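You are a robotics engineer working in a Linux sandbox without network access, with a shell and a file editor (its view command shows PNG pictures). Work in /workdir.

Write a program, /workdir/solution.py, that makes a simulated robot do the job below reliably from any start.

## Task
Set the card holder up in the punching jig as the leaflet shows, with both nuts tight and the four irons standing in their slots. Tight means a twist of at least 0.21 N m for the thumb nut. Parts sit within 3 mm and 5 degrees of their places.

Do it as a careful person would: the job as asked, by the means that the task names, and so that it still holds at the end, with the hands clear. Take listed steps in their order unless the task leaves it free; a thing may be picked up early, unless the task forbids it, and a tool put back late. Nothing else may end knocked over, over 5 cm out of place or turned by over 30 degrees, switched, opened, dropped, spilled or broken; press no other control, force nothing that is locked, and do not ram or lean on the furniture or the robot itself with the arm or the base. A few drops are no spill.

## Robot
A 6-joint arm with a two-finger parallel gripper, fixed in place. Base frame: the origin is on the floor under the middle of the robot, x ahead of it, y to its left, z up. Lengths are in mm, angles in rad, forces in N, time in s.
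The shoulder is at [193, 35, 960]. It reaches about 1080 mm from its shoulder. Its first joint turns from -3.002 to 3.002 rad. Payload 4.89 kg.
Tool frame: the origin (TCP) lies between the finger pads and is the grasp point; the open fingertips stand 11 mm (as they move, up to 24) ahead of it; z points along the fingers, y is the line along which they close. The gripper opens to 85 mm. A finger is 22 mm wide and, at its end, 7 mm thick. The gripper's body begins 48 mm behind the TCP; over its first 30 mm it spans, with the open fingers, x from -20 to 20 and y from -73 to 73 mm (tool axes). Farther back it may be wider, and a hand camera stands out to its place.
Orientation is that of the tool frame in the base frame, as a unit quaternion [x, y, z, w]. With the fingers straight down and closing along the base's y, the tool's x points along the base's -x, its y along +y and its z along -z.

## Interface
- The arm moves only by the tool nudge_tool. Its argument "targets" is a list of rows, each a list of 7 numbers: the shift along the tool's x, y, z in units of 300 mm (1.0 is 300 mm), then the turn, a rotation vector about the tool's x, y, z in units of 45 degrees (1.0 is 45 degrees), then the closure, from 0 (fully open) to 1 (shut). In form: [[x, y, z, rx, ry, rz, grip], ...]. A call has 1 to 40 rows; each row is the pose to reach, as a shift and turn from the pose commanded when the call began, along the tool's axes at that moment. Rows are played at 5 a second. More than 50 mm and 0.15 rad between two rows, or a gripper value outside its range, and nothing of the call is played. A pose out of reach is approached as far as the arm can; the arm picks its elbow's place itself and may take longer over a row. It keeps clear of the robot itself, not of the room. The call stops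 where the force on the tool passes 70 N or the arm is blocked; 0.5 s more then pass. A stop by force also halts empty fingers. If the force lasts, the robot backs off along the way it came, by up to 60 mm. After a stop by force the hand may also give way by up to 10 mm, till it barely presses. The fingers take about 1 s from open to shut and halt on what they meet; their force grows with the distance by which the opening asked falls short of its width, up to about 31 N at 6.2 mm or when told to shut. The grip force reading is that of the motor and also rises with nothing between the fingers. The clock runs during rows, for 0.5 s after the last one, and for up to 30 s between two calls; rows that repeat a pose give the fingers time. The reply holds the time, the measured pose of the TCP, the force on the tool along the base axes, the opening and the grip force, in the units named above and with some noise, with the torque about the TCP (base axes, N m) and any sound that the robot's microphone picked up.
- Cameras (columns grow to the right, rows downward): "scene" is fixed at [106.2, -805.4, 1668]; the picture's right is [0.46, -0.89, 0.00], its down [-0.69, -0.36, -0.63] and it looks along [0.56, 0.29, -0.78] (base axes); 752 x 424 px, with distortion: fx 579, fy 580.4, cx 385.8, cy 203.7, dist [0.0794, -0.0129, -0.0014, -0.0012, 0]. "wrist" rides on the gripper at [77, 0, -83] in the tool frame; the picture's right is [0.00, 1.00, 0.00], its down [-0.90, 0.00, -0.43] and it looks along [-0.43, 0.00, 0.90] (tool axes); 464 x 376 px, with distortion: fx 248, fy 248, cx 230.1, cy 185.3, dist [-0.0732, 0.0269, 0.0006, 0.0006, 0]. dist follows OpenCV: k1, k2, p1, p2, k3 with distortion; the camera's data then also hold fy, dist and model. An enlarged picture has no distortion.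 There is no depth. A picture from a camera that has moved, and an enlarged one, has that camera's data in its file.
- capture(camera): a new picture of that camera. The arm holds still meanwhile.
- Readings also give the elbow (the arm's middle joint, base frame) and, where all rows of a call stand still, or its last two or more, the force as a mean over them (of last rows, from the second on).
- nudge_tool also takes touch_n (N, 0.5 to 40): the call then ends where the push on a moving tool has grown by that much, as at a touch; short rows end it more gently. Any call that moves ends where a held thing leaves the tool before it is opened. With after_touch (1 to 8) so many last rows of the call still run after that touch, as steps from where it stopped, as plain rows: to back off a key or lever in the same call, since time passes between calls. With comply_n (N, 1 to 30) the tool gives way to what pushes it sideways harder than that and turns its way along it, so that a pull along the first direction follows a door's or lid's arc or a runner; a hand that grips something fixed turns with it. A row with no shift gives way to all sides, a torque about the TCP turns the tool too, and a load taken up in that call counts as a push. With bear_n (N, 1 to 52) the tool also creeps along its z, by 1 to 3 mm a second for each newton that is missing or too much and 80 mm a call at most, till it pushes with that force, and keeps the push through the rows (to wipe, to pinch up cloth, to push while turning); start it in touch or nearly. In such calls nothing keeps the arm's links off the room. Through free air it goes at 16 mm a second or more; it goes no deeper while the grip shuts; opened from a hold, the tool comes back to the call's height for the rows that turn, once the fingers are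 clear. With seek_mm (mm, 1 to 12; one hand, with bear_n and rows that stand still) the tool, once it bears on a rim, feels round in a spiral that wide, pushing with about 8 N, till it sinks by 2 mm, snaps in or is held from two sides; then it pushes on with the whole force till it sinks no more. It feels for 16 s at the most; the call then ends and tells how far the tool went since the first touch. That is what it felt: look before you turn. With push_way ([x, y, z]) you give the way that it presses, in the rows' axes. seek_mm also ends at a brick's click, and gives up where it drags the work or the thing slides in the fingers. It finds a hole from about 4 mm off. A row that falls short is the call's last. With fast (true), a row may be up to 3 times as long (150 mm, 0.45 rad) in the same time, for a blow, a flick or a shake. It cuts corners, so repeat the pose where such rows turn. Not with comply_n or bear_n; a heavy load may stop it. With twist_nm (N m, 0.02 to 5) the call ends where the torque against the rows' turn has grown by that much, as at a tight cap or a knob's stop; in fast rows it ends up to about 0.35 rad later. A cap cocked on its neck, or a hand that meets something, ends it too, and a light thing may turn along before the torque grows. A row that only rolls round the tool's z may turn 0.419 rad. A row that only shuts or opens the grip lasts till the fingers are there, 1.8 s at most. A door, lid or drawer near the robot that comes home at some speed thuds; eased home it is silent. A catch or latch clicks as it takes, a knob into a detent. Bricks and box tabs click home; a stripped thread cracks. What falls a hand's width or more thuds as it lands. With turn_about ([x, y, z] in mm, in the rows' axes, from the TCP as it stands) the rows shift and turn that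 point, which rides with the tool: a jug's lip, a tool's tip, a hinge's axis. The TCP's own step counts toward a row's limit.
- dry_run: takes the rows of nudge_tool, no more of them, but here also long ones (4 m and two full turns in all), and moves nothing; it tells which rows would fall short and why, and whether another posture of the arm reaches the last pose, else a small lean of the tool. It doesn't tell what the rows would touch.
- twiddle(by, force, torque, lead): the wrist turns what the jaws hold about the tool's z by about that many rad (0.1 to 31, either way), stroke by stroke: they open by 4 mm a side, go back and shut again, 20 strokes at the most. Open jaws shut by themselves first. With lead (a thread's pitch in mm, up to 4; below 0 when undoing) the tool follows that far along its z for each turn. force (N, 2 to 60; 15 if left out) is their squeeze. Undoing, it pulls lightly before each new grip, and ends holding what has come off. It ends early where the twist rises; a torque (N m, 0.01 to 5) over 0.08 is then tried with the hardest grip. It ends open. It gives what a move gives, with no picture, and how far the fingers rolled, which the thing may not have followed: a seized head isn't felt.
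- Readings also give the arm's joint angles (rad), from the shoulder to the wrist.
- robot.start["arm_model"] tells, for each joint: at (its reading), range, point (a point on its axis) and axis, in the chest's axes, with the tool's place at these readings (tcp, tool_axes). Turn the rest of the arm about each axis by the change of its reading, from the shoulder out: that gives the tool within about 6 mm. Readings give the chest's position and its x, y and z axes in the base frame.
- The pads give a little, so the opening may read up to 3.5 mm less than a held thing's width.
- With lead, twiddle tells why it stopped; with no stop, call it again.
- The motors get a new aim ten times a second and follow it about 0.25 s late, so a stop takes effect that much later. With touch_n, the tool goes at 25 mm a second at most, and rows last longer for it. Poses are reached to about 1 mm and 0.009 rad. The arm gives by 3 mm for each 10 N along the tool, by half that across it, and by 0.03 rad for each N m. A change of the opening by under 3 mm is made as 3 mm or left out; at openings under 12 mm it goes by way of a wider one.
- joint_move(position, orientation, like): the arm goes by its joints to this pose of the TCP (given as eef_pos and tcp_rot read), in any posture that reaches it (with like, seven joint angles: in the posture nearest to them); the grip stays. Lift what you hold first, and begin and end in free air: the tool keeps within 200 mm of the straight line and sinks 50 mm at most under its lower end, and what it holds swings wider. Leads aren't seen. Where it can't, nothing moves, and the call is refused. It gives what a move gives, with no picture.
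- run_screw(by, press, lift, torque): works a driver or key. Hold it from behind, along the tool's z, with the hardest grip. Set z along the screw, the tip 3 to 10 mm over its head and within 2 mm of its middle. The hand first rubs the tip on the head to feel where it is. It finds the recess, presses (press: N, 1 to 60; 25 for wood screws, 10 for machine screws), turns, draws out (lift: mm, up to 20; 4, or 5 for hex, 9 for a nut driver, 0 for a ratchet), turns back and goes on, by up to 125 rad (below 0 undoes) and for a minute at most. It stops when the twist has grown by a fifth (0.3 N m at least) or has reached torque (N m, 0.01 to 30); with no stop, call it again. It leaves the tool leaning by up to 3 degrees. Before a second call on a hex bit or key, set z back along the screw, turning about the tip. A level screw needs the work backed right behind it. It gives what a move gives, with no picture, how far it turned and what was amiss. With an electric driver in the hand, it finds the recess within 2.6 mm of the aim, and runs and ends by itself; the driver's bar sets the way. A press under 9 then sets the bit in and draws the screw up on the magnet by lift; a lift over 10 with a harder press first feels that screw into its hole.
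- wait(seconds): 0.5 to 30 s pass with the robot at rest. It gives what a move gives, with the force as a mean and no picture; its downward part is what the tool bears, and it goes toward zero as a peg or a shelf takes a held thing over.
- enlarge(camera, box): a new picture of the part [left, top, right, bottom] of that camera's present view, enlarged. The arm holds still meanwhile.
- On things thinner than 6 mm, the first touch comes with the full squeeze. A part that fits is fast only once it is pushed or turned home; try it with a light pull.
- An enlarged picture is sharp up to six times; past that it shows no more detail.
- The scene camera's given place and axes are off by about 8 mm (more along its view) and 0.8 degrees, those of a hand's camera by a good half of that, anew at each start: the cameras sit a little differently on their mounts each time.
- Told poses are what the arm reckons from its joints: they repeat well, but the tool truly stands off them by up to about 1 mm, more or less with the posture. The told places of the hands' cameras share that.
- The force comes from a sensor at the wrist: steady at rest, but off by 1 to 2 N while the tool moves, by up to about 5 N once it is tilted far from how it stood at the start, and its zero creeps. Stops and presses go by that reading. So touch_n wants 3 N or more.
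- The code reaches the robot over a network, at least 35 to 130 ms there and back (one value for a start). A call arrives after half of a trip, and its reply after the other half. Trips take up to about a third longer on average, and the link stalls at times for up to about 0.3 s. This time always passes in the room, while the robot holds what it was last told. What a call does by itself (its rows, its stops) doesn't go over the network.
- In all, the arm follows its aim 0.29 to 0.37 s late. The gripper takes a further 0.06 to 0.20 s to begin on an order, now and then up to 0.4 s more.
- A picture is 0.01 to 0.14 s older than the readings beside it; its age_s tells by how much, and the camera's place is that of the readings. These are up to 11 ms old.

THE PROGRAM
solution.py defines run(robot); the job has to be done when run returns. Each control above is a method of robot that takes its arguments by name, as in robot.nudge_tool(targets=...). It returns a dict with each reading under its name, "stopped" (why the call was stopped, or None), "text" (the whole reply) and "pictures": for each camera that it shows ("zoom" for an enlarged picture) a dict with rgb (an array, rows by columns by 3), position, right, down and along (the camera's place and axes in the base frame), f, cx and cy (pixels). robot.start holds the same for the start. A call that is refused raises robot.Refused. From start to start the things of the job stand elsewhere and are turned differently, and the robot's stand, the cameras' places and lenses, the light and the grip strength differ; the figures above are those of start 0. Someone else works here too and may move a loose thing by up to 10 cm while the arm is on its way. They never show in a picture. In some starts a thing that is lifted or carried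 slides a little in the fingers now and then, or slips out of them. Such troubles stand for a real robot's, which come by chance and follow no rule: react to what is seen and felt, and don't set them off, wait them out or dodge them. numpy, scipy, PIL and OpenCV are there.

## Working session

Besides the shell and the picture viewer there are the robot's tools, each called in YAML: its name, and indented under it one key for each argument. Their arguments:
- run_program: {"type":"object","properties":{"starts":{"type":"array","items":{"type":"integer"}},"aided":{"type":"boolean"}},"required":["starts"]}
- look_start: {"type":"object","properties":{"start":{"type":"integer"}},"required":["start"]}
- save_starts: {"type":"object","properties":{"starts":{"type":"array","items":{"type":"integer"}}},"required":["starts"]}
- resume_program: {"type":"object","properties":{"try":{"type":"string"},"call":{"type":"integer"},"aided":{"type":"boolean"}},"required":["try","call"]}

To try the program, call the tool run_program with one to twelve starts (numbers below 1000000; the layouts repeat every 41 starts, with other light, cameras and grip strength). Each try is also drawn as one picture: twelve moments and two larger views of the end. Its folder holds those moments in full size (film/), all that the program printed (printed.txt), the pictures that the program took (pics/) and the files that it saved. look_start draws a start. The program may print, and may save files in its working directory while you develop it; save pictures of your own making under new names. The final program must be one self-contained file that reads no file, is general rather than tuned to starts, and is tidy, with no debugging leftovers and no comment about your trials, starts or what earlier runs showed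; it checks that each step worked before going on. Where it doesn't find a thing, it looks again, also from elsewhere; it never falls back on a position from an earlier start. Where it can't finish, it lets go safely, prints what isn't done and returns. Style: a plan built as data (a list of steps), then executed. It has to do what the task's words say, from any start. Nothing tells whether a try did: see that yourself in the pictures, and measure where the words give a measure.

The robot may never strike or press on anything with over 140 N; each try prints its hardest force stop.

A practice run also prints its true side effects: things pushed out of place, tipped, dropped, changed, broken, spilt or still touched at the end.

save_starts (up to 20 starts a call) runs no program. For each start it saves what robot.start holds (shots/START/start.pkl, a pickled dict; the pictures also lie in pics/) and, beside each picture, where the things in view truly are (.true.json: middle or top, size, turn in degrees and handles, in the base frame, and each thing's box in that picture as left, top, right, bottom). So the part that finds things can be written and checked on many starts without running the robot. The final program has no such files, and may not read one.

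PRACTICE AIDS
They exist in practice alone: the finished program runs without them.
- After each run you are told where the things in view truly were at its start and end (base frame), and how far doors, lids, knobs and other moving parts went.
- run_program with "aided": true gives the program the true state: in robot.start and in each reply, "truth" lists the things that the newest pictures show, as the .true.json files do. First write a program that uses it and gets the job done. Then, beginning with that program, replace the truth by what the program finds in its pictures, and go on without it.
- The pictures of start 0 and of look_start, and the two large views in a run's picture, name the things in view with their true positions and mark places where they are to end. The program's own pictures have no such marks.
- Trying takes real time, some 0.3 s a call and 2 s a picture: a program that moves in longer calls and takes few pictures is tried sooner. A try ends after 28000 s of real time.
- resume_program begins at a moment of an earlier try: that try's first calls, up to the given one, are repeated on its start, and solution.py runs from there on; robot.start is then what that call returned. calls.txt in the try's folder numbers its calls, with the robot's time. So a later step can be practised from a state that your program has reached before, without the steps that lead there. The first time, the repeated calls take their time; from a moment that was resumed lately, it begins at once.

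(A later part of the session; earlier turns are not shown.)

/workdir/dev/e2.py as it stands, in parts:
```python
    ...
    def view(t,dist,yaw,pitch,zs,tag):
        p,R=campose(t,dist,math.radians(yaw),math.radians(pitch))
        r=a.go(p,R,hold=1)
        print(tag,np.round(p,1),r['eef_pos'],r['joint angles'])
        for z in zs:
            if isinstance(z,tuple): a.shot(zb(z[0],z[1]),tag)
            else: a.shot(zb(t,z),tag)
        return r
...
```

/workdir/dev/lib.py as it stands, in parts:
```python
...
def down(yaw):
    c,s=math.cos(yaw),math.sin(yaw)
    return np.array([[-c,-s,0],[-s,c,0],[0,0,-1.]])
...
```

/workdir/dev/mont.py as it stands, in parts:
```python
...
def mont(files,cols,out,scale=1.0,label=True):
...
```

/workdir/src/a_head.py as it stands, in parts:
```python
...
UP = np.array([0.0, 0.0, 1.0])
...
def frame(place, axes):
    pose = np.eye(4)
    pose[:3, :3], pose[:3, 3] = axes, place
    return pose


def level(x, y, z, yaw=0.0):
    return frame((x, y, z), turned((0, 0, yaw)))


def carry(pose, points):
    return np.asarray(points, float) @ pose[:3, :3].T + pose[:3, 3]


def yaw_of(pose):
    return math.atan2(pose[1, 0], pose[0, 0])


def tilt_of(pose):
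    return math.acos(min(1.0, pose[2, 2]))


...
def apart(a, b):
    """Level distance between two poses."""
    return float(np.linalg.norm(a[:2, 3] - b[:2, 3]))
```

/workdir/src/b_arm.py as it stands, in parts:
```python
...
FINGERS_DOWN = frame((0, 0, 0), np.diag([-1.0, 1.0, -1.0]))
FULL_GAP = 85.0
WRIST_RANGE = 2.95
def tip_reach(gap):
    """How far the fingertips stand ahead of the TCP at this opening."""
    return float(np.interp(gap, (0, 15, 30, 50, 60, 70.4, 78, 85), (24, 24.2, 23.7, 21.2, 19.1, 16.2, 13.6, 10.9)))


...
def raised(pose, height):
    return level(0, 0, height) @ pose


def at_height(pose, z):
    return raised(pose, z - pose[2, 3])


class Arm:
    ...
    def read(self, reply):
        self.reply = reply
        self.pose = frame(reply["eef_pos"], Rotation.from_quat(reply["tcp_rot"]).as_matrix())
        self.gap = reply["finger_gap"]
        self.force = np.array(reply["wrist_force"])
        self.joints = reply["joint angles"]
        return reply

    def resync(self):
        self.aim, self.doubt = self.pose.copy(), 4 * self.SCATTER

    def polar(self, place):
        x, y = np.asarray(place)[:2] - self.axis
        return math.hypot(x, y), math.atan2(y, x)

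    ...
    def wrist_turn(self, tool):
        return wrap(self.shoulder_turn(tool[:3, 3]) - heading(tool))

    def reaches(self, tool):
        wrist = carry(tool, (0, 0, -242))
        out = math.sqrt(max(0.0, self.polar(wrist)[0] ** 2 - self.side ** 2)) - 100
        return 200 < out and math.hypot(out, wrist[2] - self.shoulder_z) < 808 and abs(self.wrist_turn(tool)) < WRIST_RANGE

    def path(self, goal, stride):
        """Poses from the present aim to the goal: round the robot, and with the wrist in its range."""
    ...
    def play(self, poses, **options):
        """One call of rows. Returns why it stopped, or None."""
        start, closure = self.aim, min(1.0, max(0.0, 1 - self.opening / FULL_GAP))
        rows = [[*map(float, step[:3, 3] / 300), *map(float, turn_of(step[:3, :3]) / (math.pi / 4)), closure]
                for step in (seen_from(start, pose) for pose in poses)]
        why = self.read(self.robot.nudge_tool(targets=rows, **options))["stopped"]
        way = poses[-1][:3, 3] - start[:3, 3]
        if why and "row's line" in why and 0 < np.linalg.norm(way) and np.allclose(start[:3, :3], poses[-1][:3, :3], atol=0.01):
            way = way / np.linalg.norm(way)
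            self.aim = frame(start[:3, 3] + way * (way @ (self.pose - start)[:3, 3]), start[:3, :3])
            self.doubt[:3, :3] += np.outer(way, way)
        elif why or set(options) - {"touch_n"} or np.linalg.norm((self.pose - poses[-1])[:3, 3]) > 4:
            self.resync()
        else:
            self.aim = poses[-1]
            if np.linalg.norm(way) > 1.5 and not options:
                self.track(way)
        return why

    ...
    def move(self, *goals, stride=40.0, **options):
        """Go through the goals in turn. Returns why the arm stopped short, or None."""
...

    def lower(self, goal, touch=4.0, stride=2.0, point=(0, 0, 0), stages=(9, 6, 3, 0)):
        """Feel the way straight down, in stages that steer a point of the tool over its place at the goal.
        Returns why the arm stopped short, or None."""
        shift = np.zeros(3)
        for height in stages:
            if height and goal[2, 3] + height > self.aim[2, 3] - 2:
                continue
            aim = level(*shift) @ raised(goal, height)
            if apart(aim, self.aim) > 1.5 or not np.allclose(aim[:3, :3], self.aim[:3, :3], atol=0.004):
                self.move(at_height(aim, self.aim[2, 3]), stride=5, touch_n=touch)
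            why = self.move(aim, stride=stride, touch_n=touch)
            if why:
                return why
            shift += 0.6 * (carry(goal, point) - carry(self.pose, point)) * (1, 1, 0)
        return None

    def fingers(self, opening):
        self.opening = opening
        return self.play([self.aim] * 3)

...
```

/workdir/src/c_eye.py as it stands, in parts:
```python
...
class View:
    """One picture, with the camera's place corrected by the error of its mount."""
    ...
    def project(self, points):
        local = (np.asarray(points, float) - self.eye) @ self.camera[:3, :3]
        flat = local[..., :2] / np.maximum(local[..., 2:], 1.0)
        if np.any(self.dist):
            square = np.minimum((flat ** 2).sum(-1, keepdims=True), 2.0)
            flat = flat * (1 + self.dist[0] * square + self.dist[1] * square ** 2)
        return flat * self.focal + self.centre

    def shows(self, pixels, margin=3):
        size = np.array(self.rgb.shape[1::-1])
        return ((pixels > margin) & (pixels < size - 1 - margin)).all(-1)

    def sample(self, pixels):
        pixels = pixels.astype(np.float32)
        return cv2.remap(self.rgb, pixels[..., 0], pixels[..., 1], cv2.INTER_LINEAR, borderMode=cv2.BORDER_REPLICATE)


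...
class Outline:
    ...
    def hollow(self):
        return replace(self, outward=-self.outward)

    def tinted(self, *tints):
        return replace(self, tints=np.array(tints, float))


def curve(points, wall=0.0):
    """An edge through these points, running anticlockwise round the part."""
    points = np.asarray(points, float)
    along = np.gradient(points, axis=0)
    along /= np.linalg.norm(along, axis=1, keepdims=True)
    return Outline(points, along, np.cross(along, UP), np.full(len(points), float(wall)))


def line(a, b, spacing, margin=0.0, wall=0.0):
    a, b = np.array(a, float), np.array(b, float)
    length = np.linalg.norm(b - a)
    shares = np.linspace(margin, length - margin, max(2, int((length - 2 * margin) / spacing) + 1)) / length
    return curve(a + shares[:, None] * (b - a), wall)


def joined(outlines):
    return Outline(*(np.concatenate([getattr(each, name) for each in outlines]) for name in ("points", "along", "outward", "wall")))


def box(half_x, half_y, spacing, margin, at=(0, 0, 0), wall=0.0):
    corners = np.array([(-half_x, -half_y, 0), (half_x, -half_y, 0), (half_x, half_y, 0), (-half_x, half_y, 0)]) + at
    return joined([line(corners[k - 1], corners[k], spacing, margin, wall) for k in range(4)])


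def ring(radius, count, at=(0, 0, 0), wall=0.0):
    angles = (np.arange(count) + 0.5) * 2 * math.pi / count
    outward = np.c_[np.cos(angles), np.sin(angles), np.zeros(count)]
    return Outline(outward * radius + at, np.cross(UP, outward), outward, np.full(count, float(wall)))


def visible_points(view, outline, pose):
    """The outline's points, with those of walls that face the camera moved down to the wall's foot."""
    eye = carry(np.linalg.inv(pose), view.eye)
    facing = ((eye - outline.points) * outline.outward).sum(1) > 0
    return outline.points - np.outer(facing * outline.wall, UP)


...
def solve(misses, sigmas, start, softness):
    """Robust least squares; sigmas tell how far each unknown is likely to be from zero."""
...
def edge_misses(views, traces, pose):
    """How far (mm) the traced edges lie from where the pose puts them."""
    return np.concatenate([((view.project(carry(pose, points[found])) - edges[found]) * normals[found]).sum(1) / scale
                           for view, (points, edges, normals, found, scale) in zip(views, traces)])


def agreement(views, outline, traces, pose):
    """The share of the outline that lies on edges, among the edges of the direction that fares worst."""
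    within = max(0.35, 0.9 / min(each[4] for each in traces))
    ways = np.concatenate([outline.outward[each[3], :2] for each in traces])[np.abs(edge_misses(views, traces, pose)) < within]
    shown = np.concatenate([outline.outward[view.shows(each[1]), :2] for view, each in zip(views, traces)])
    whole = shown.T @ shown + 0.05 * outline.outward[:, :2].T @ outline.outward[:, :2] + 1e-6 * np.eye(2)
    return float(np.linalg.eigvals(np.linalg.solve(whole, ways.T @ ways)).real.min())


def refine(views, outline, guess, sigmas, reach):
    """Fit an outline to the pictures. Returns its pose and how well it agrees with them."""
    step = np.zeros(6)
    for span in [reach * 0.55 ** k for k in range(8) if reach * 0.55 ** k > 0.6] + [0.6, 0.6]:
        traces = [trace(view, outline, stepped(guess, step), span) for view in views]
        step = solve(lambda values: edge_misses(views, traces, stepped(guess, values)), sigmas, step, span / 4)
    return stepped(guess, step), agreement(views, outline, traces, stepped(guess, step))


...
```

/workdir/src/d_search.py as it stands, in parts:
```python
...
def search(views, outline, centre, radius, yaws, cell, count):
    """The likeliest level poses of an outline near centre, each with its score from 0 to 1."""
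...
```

View /workdir/tmp/m.png

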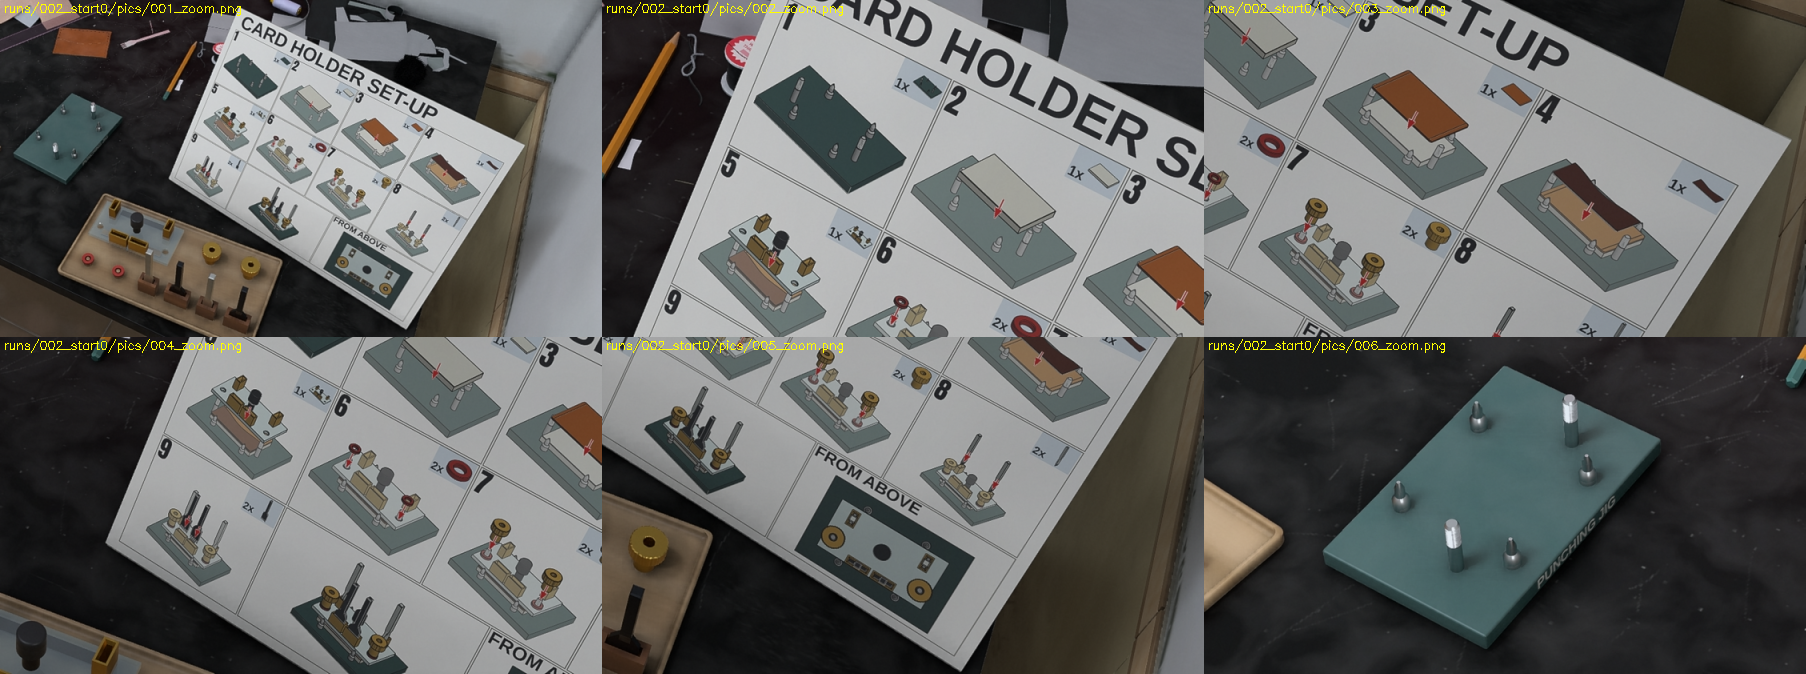

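```bash
cd /workdir && cat > dev/lib2.py <<'E'
import pickle,json,glob,time,sys,os
sys.path.insert(0,'/workdir/dev'); from mont import mont
exec(''.join(open(f).read() for f in sorted(glob.glob('/workdir/src/[a-z]_*.py'))))
def load(png,mount=np.zeros(6)):
    j=json.load(open(png[:-4]+'.json')); j['rgb']=cv2.imread(png)[...,::-1].copy()
    return View(j,mount)
def show(p): return '[%.2f %.2f %.2f | %.2f tilt %.2f]'%(*p[:3,3],math.degrees(yaw_of(p)),math.degrees(tilt_of(p)))
CAM=frame((77,0,-83),np.array([[0,1,0],[-.903,0,-.43],[-.43,0,.903]]).T)
def draw(v,outl,pose,im=None,col=(0,255,0)):
    if im is None: im=np.ascontiguousarray(v.rgb[...,::-1]).astype(np.uint8)
    for p in v.project(carry(pose,visible_points(v,outl,pose))): cv2.circle(im,(int(p[0]*16),int(p[1]*16)),12,col,-1,cv2.LINE_AA,4)
    return im
E
python3 - <<'E'
exec(open('/workdir/dev/lib2.py').read())
M=np.array([-7.89310834e-01,  1.20704998e+00, -3.58080302e+00, -6.60146447e-03,3.35597164e-03, -3.35289581e-03])
print(json.load(open('runs/013_start2/pics/266_zoom.json')))
ims=[]
for n,xp in ((266,-4),(266,-7),(296,-4),(296,-11),(253,None),(284,None)):
    v=load(f'runs/013_start2/pics/{n}_zoom.png',M)
    tool=v.told@np.linalg.inv(CAM)
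    u,z=np.meshgrid(np.arange(-16,16,.125),np.arange(5,-110,-.125))
    if xp is not None:
        P=tool@FINGERS_DOWN@level(0,0,26-24.1)
        pts=np.stack([0*u+xp,u,z],-1)
    else:
        P=at_height(tool@FINGERS_DOWN,860)@level(20,0,0)
        pts=np.stack([0*u-2,u,z],-1)
    im=v.sample(v.project(carry(P,pts)))
    im=(255*(im/255)**.6).astype(np.uint8)[...,::-1].copy()
    for zz in range(0,-111,-10): cv2.line(im,(0,(5-zz)*8),(30,(5-zz)*8),(0,255,0),1); cv2.putText(im,str(zz),(0,(5-zz)*8-2),0,.4,(0,255,0))
    ims.append(im)
mont(ims,6,'tmp/m.png')
E
```

```text
{'position': [578.2, -192.2, 1008.7], 'right': [0.9914, 0.131, 0.0038], 'down': [0.1164, -0.8933, 0.4341], 'along': [0.0602, -0.4299, -0.9008], 'f': 721.6, 'cx': 236.9, 'cy': 119.8, 'age_s': 0.02}
```

View /workdir/tmp/m.png

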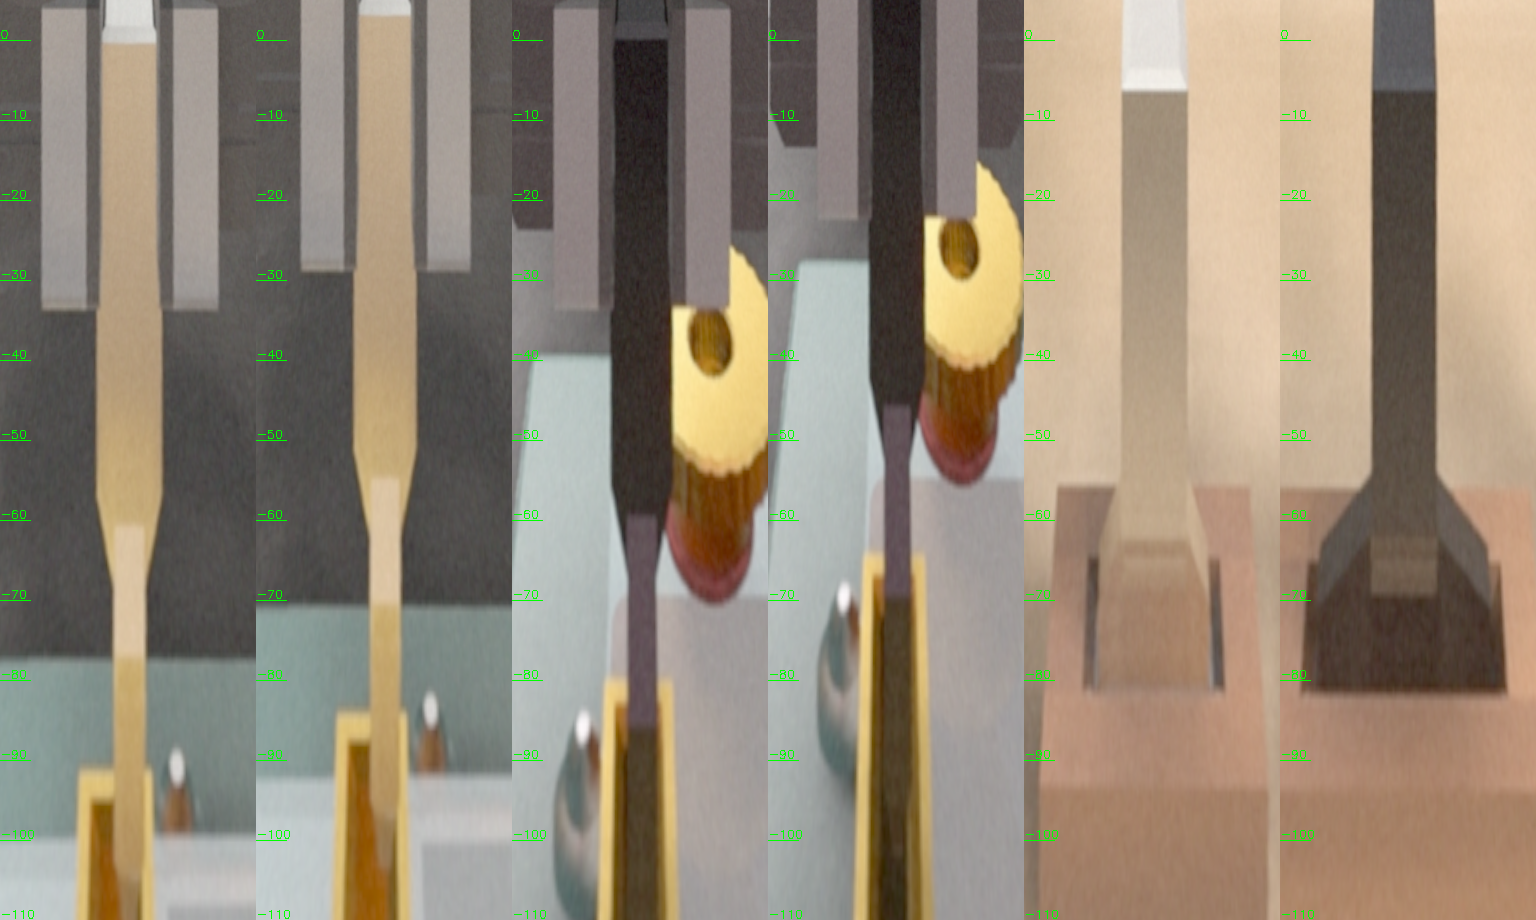

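```bash
cd /workdir && python3 - <<'E'
s=open('src/c_eye.py').read()
s=s.replace('''def curve(points, wall=0.0):
    """An edge through these points, running anticlockwise round the part."""''','''def curve(points, wall=0.0, face=UP):
    """An edge through these points, running anticlockwise round a face."""''')
s=s.replace("np.cross(along, UP), np.full(len(points), float(wall)))","np.cross(along, face), np.full(len(points), float(wall)))")
s=s.replace("def line(a, b, spacing, margin=0.0, wall=0.0):","def line(a, b, spacing, margin=0.0, wall=0.0, face=UP):")
s=s.replace("(b - a), wall)","(b - a), wall, face)")
s=s.replace('''def ring(radius, count, at=(0, 0, 0), wall=0.0):
    angles = (np.arange(count) + 0.5) * 2 * math.pi / count
''','''def ring(radius, count, at=(0, 0, 0), wall=0.0, arc=2 * math.pi):
    angles = math.pi + ((np.arange(count) + 0.5) / count - 0.5) * arc
''')
i=s.index("def agreement(");j=s.index("def refine(")
s=s[:i]+'''def agreement(views, traces, pose):
    """The share of the outline that lies on edges, among the edges of the direction that fares worst."""
    within = max(0.35, 0.9 / min(scale for *_, scale in traces))
    ways = np.concatenate([normals[found] for _, _, normals, found, _ in traces])[np.abs(edge_misses(views, traces, pose)) < within]
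    whole = np.concatenate([normals * np.where(view.shows(edges), 1.0, 0.4)[:, None] for view, (_, edges, normals, *_) in zip(views, traces)])
    return float(np.linalg.eigvals(np.linalg.solve(whole.T @ whole + 1e-6 * np.eye(2), ways.T @ ways)).real.min())


'''+s[j:]
s=s.replace("agreement(views, outline, traces,","agreement(views, traces,")
open('src/c_eye.py','w').write(s)

s=open('src/d_search.py').read()
s+='''

def grain(outline):
    """The cell of a map and the step in yaw that suit an outline's size."""
    size = np.linalg.norm(outline.points[:, :2], axis=1).max()
    cell = float(np.clip(size / 25, 0.7, 3.0))
    return cell, 1.5 * cell / size


def locate(views, outline, guess, sigmas, radius, swing):
    """The best fit within radius and swing of the guess, and its agreement."""
    fits = [refine(views, outline, guess, sigmas, 3.0)]
    if fits[0][1] < 0.6 and radius:
        cell, step = grain(outline)
        yaws = yaw_of(guess) + step * np.arange(-int(swing / step), int(swing / step) + 1)
        fits += [refine(views, outline, pose, sigmas, 2.5 * cell) for pose, _ in search(views, outline, guess[:3, 3], radius, yaws, cell, 3)]
    return max(fits, key=lambda fit: fit[1])
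'''
open('src/d_search.py','w').write(s)

s=open('src/b_arm.py').read()
s=s.replace('''        elif why or set(options) - {"touch_n"} or np.linalg.norm((self.pose - poses[-1])[:3, 3]) > 4:
            self.resync()
        else:''','''        elif why or set(options) - {"touch_n"}:
            self.resync()
        elif np.linalg.norm((self.pose - poses[-1])[:3, 3]) > 5:
            self.resync()
            why = "it fell short"
        else:''')
s=s.replace('''    def reaches(self, tool):
        wrist = carry(tool, (0, 0, -242))
        out = math.sqrt(max(0.0, self.polar(wrist)[0] ** 2 - self.side ** 2)) - 100
        return 200 < out and math.hypot(out, wrist[2] - self.shoulder_z) < 808 and abs(self.wrist_turn(tool)) < WRIST_RANGE
''','''    def ceiling(self, place):
        """The greatest height of the TCP over this place with the fingers down."""
        out = math.sqrt(max(0.0, self.polar(place)[0] ** 2 - self.side ** 2)) - 100
        return self.shoulder_z - 242 + math.sqrt(808 ** 2 - out ** 2) if 150 < out < 808 else -math.inf

    def reaches(self, tool):
        return tool[2, 3] < self.ceiling(tool[:3, 3]) and abs(self.wrist_turn(tool)) < WRIST_RANGE
''')
i=s.index("    def lower(");j=s.index("    def fingers(")
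s=s[:i]+'''    def lower(self, goal, touch=4.0, stride=2.5, point=(0, 0, 0)):
        """Feel the way straight down, in stages that steer a point of the tool over its place at the goal.
        Returns why the arm stopped short, or None."""
        shift = np.zeros(3)
        stages = [height for height in (7, 3) if goal[2, 3] + height < self.aim[2, 3] - 2]
        for count, height in enumerate(stages + [0, 2, 0, 2, 0]):
            aim = level(*shift) @ raised(goal, height)
            if apart(aim, self.aim) > 1.5 or not np.allclose(aim[:3, :3], self.aim[:3, :3], atol=0.004):
                self.move(at_height(aim, self.aim[2, 3]), stride=5, touch_n=touch)
            why = self.move(aim, stride=stride, touch_n=touch)
            miss = (carry(goal, point) - carry(self.pose, point)) * (1, 1, 0)
            if why or not height and np.linalg.norm(miss) < 0.3:
                return why
            shift += 0.7 * miss
        return None

'''+s[j:]
s=s.replace("for count, height in enumerate(stages + [0, 2, 0, 2, 0]):","for height in stages + [0, 2, 0, 2, 0]:")
s+='''
    def twiddle(self, **options):
        why = self.read(self.robot.twiddle(**options))["stopped"]
        self.opening = self.gap
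        self.resync()
        return why
'''
open('src/b_arm.py','w').write(s)
E
cat > src/e_things.py <<'E'


# ---------------------------------------------------------------- the things

USUAL_BENCH = 750.0
TRAY_FLOOR = 5.0
STUD = (54.55, -14.0)
STUD_TOP = 36.4
SLEEVE_TOP = 40.1
THREAD_PITCH = 1.25
NUT_RUN = 10.0          # from resting on the stud to tight
TIGHT = 0.32            # N m, well over the 0.21 that is asked


def patch(half_x, half_y, z, at=(0, 0)):
    """Points all over a level rectangle."""
    xs, ys = (np.linspace(-half, half, math.ceil(half / 7) + 1) for half in (half_x, half_y))
    return np.array([(at[0] + x, at[1] + y, z) for x in xs for y in ys])


@dataclass(frozen=True, eq=False)
class Fixture:
    """The jig or a tray."""
    name: str
    outline: Outline
    height: float
    score: float        # the least that a true sighting gets


@dataclass(frozen=True)
class Grip:
    width: float
    opening: float      # on the way in
    release: float      # on letting go
    depth: float        # of the fingertips under the top face
    squeeze: float = FULL_GAP
    offset: float = 0.0     # along the part's y
    turn: float = 0.0       # of the hand from the part's x


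@dataclass(frozen=True, eq=False)
class Kind:
    name: str
    outline: Outline
    half: tuple         # half its length and width
    height: float
    period: float       # the turn after which it is the same again; 0 if it is round
    grip: Grip
    tray: Fixture
    homes: tuple        # where the tray keeps it: x and y, and its top's height over the bench
    slack: float        # how far over its seat it may be let go
    guide: float = STUD_TOP     # the top of what guides it to its seat
    front: Outline = None       # what the hand camera sees of it in the fingers
    crest: np.ndarray = None    # its highest points

    def top(self):
        return patch(*self.half, 0) if self.crest is None else self.crest

    def foot(self):
        return patch(*self.half, -self.height)


def pocket_outline():
    xs = np.linspace(47, -47, 24)
    return joined([line((-50, 19, 0), (-50, -19, 0), 4, 4, 1.5), line((-50, -19, 0), (50, -19, 0), 4, 5, 1.5),
                   line((50, -19, 0), (50, 19, 0), 4, 4, 1.5), curve(np.c_[xs, 15 - 4 * np.cos(xs * math.pi / 50), 0 * xs], 1.5)])


def iron_front(blade):
    """The edges of an iron seen along its blade, of which this is half the width."""
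    edges = [((-4, -3.2, 0), (-4, 3.2, 0), 0.8), ((-4, -1.2, -60), (-4, 1.2, -60), 0.6), ((-blade, -1.2, -70.3), (-blade, 1.2, -70.3), 0.6)]
    for side in (-1, 1):
        edges += [((-4, 4 * side, -37), (-4, 4 * side, -55), 2), ((-4, 3.8 * side, -57.5), (-4, 2.4 * side, -65), 1.5),
                  ((-blade, 1.8 * side, -72), (-blade, 1.8 * side, -92), 2.5)]
    return joined([line(a, b, spacing, face=(-1, 0, 0)) for a, b, spacing in edges]).tinted(*ANY_STEP)


ANY_STEP = [sign * np.array(tint) for tint in ((0.4, 0.4, 0.4), (1, 0, -1), (1, -1, 0)) for sign in (1, -1)]
BRASS = (0, 1.2, -0.6)
SLEEVES = [((side * 45.5, 19, 0), 5.37, 10.47) for side in (-1, 1)] + [((side * 16, -28, 0), 14.45, 5.38) for side in (-1, 1)]
STUD_TOPS = joined([ring(3.4, 16, (side * STUD[0], STUD[1], STUD_TOP - 0.5)) for side in (-1, 1)]).tinted((0.7, 0, 0))

JIG = Fixture("punching jig", box(84.9, 54.9, 4, 5, wall=13).tinted((-1, 1.1, 0)), 14, 0.55)
LEATHER_TRAY = Fixture("leather tray", box(195, 65, 8, 12, wall=6).tinted((0.5, 0, 0)), 12, 0.77)
IRON_TRAY = Fixture("iron tray", box(150, 80, 8, 12, wall=6).tinted((0.5, 0, 0)), 12, 0.77)

PAD = Kind("punching pad", box(50, 32, 4, 3, wall=10).tinted((0, 0, 1)), (50, 32), 10, math.pi,
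           Grip(64, 78, 72, 7.5), LEATHER_TRAY, ((-125, 0, 15),), 3.0)
BACK = Kind("tan back panel", box(50, 34, 4, 5, wall=1.5).tinted((1, 0, -1)), (50, 34), 2, math.pi,
            Grip(68, 80, 75, 5, squeeze=3), LEATHER_TRAY, ((0, 0, 15),), 2.5)
POCKET = Kind("brown pocket panel", pocket_outline().tinted((0, -1, 0), (1, -1, 0)), (50, 19), 2, 2 * math.pi,
              Grip(31, 48, 36, 4.3, squeeze=3, offset=-3.5), LEATHER_TRAY, ((125, 0, 14.5),), 3.8)
PLATE = Kind("clear guide plate",
             joined([edge for at, x, y in SLEEVES for edge in (box(x, y, 3, 1.5, at), box(x - 1.72, y - 1.72, 3, 1.2, at).hollow())]).tinted(BRASS),
             (66, 34), 26.1, 2 * math.pi, Grip(20, 34, 30, 1.5, offset=2, turn=math.pi / 2), IRON_TRAY, ((-70, 30, 35.6),), 3.0,
             crest=np.concatenate([patch(x, y, 0, at) for at, x, y in SLEEVES] + [patch(8, 8, 15.3, (0, 2))]))
WASHER = Kind("fibre washer", ring(9, 32, wall=4).tinted((1, -1.2, 0)), (7, 7), 4, 0,
              Grip(18, 30, 23, 5), IRON_TRAY, ((-115, -45, 17), (-65, -45, 17)), 10.0)
NUT = Kind("thumb nut", joined([ring(13.6, 40), ring(4.45, 16).hollow()]).tinted(BRASS), (11, 11), 31, 0,
           Grip(28, 40, 40, 12), IRON_TRAY, ((50, 35, 36), (110, 35, 36)), 1.5,
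           front=joined([ring(13.6, 40), ring(4.45, 16).hollow(), ring(8, 14, (0, 0, -31), arc=2.4)]).tinted(BRASS))
NARROW = Kind("narrow stitching iron", box(4, 4, 0.9, 0.8).tinted((0, 0, 0.7)), (7, 4), 105, math.pi,
              Grip(8, 26, 20, 26), IRON_TRAY, ((-15, -49, 110), (75, -49, 110)), 14.0, SLEEVE_TOP, iron_front(7))
WIDE = Kind("wide stitching iron", box(4, 4, 0.9, 0.8).tinted((-1, 0, 1), (-0.5, 0, 0)), (11, 4), 105, math.pi,
            Grip(8, 26, 20, 26), IRON_TRAY, ((30, -49, 110), (120, -49, 110)), 14.0, SLEEVE_TOP, iron_front(11))
KINDS = (PAD, BACK, POCKET, PLATE, WASHER, NUT, NARROW, WIDE)

# The leaflet leans back behind the iron tray; these points, in that tray's frame, cover it with some room to spare.
LEAFLET = np.array([(x, 95 - 0.2 * x + back, min(265, 1.37 * back) - IRON_TRAY.height)
                    for x in range(-140, 341, 20) for back in range(0, 241, 15)])


def hand_points(gap):
    """Points on the underside of the hand and its camera, in the tool's frame."""
    fingers = [patch(half_x, out / 2, z, (0, side * (gap + out) / 2))
               for side in (-1, 1) for half_x, out, z in ((11, 8, tip_reach(gap)), (14, 22, -15))]
    return np.concatenate(fingers + [patch(20, max(55, gap / 2 + 31), -48), patch(38, 60, -80), patch(28, 25, -62, (72, 0))])


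@dataclass(eq=False)
class Part:
    """One of the loose things: where it was last seen, or else where it is to be looked for first."""
    kind: Kind
    pose: np.ndarray


@dataclass(frozen=True, eq=False)
class Step:
    action: str
    kind: Kind
    seat: np.ndarray    # in the jig's frame
    where: str = ""

    def __str__(self):
        return " ".join(filter(None, (self.action, "the", self.where, self.kind.name)))


SIDES = (("left", -1), ("right", 1))
PLAN = [
    Step("lay", PAD, level(0, 0, 10)),
    Step("lay", BACK, level(0, 0, 12)),
    Step("lay", POCKET, level(0, -15, 14)),
    Step("lay", PLATE, level(0, 0, SLEEVE_TOP)),
    *(Step("lay", WASHER, level(side * STUD[0], STUD[1], 23.5, math.pi / 2), where) for where, side in SIDES),
    *(Step("screw on", NUT, level(side * STUD[0], STUD[1], 54.8, math.pi / 2), where) for where, side in SIDES),
    *(Step("tighten", NUT, level(side * STUD[0], STUD[1], 54.8, math.pi / 2), where) for where, side in SIDES),
    *(Step("stand", NARROW, level(side * 45.5, 19, 117, math.pi / 2), where) for where, side in SIDES),
    *(Step("stand", WIDE, level(side * 16, -28, 119), where) for where, side in SIDES),
]
E
cat > dev/s4.py <<'E'
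exec(open('/workdir/dev/lib2.py').read())
for s in (1,3,4,5,6,8,10,16):
    d=pickle.load(open(f'runs/014_start{s}/data.pkl','rb'))
    T={t['name']:t for t in d['truth'].values()}
    out=''
    for F,tag in ((IRON_TRAY,'iron'),(LEATHER_TRAY,'leather')):
        it=T[F.name]; P=level(*it['centre'][:2],762,math.radians(it['yaw']))
        vs=[View(p,d['mount']) for p in d[tag]]
        hx,hy=(150,80) if tag=='iron' else (195,65)
        best=max(((refine(vs[:1],box(hx-e,hy-e,8,12,wall=w).tinted((.5,0,0)),P,[5,5,0,0,0,.05],5)[1],e,w) for e in (0,.7,1.5) for w in (0,4,8,12)))
        out+=' %.2f %s %s |'%best
    J=d['J']; vs=[View(p,d['mount']) for p in d['cal']]
    print(s,out,[round(refine(vs,STUD_TOPS,J@level(0,0,0,k*math.pi),[1,1,1,0,0,.01],1.5)[1],2) for k in (0,1)], T['punching jig']['yaw'],round(math.degrees(yaw_of(J))))
E
python3 dev/s4.py
```

```text
1  0.97 0.7 12 | 0.51 1.5 0 | [0.0, 0.48] -90.0 89
3  0.97 0.7 12 | 0.97 0.7 12 | [0.49, 0.0] 28.0 27
4  0.97 0.7 12 | 1.00 0.7 12 | [0.03, 0.46] -9.0 172
5  0.97 0.7 12 | 0.73 0.7 12 | [0.01, 0.52] -8.0 171
6  0.94 0.7 12 | 0.51 1.5 0 | [0.0, 0.52] -99.0 80
8  0.94 0.7 12 | 1.00 0.7 8 | [0.45, 0.0] 10.0 8
10  0.97 0.7 12 | 0.96 0.7 0 | [0.0, 0.5] -90.0 90
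16  0.97 0.7 12 | 1.00 0.7 12 | [0.0, 0.47] -45.0 135
```

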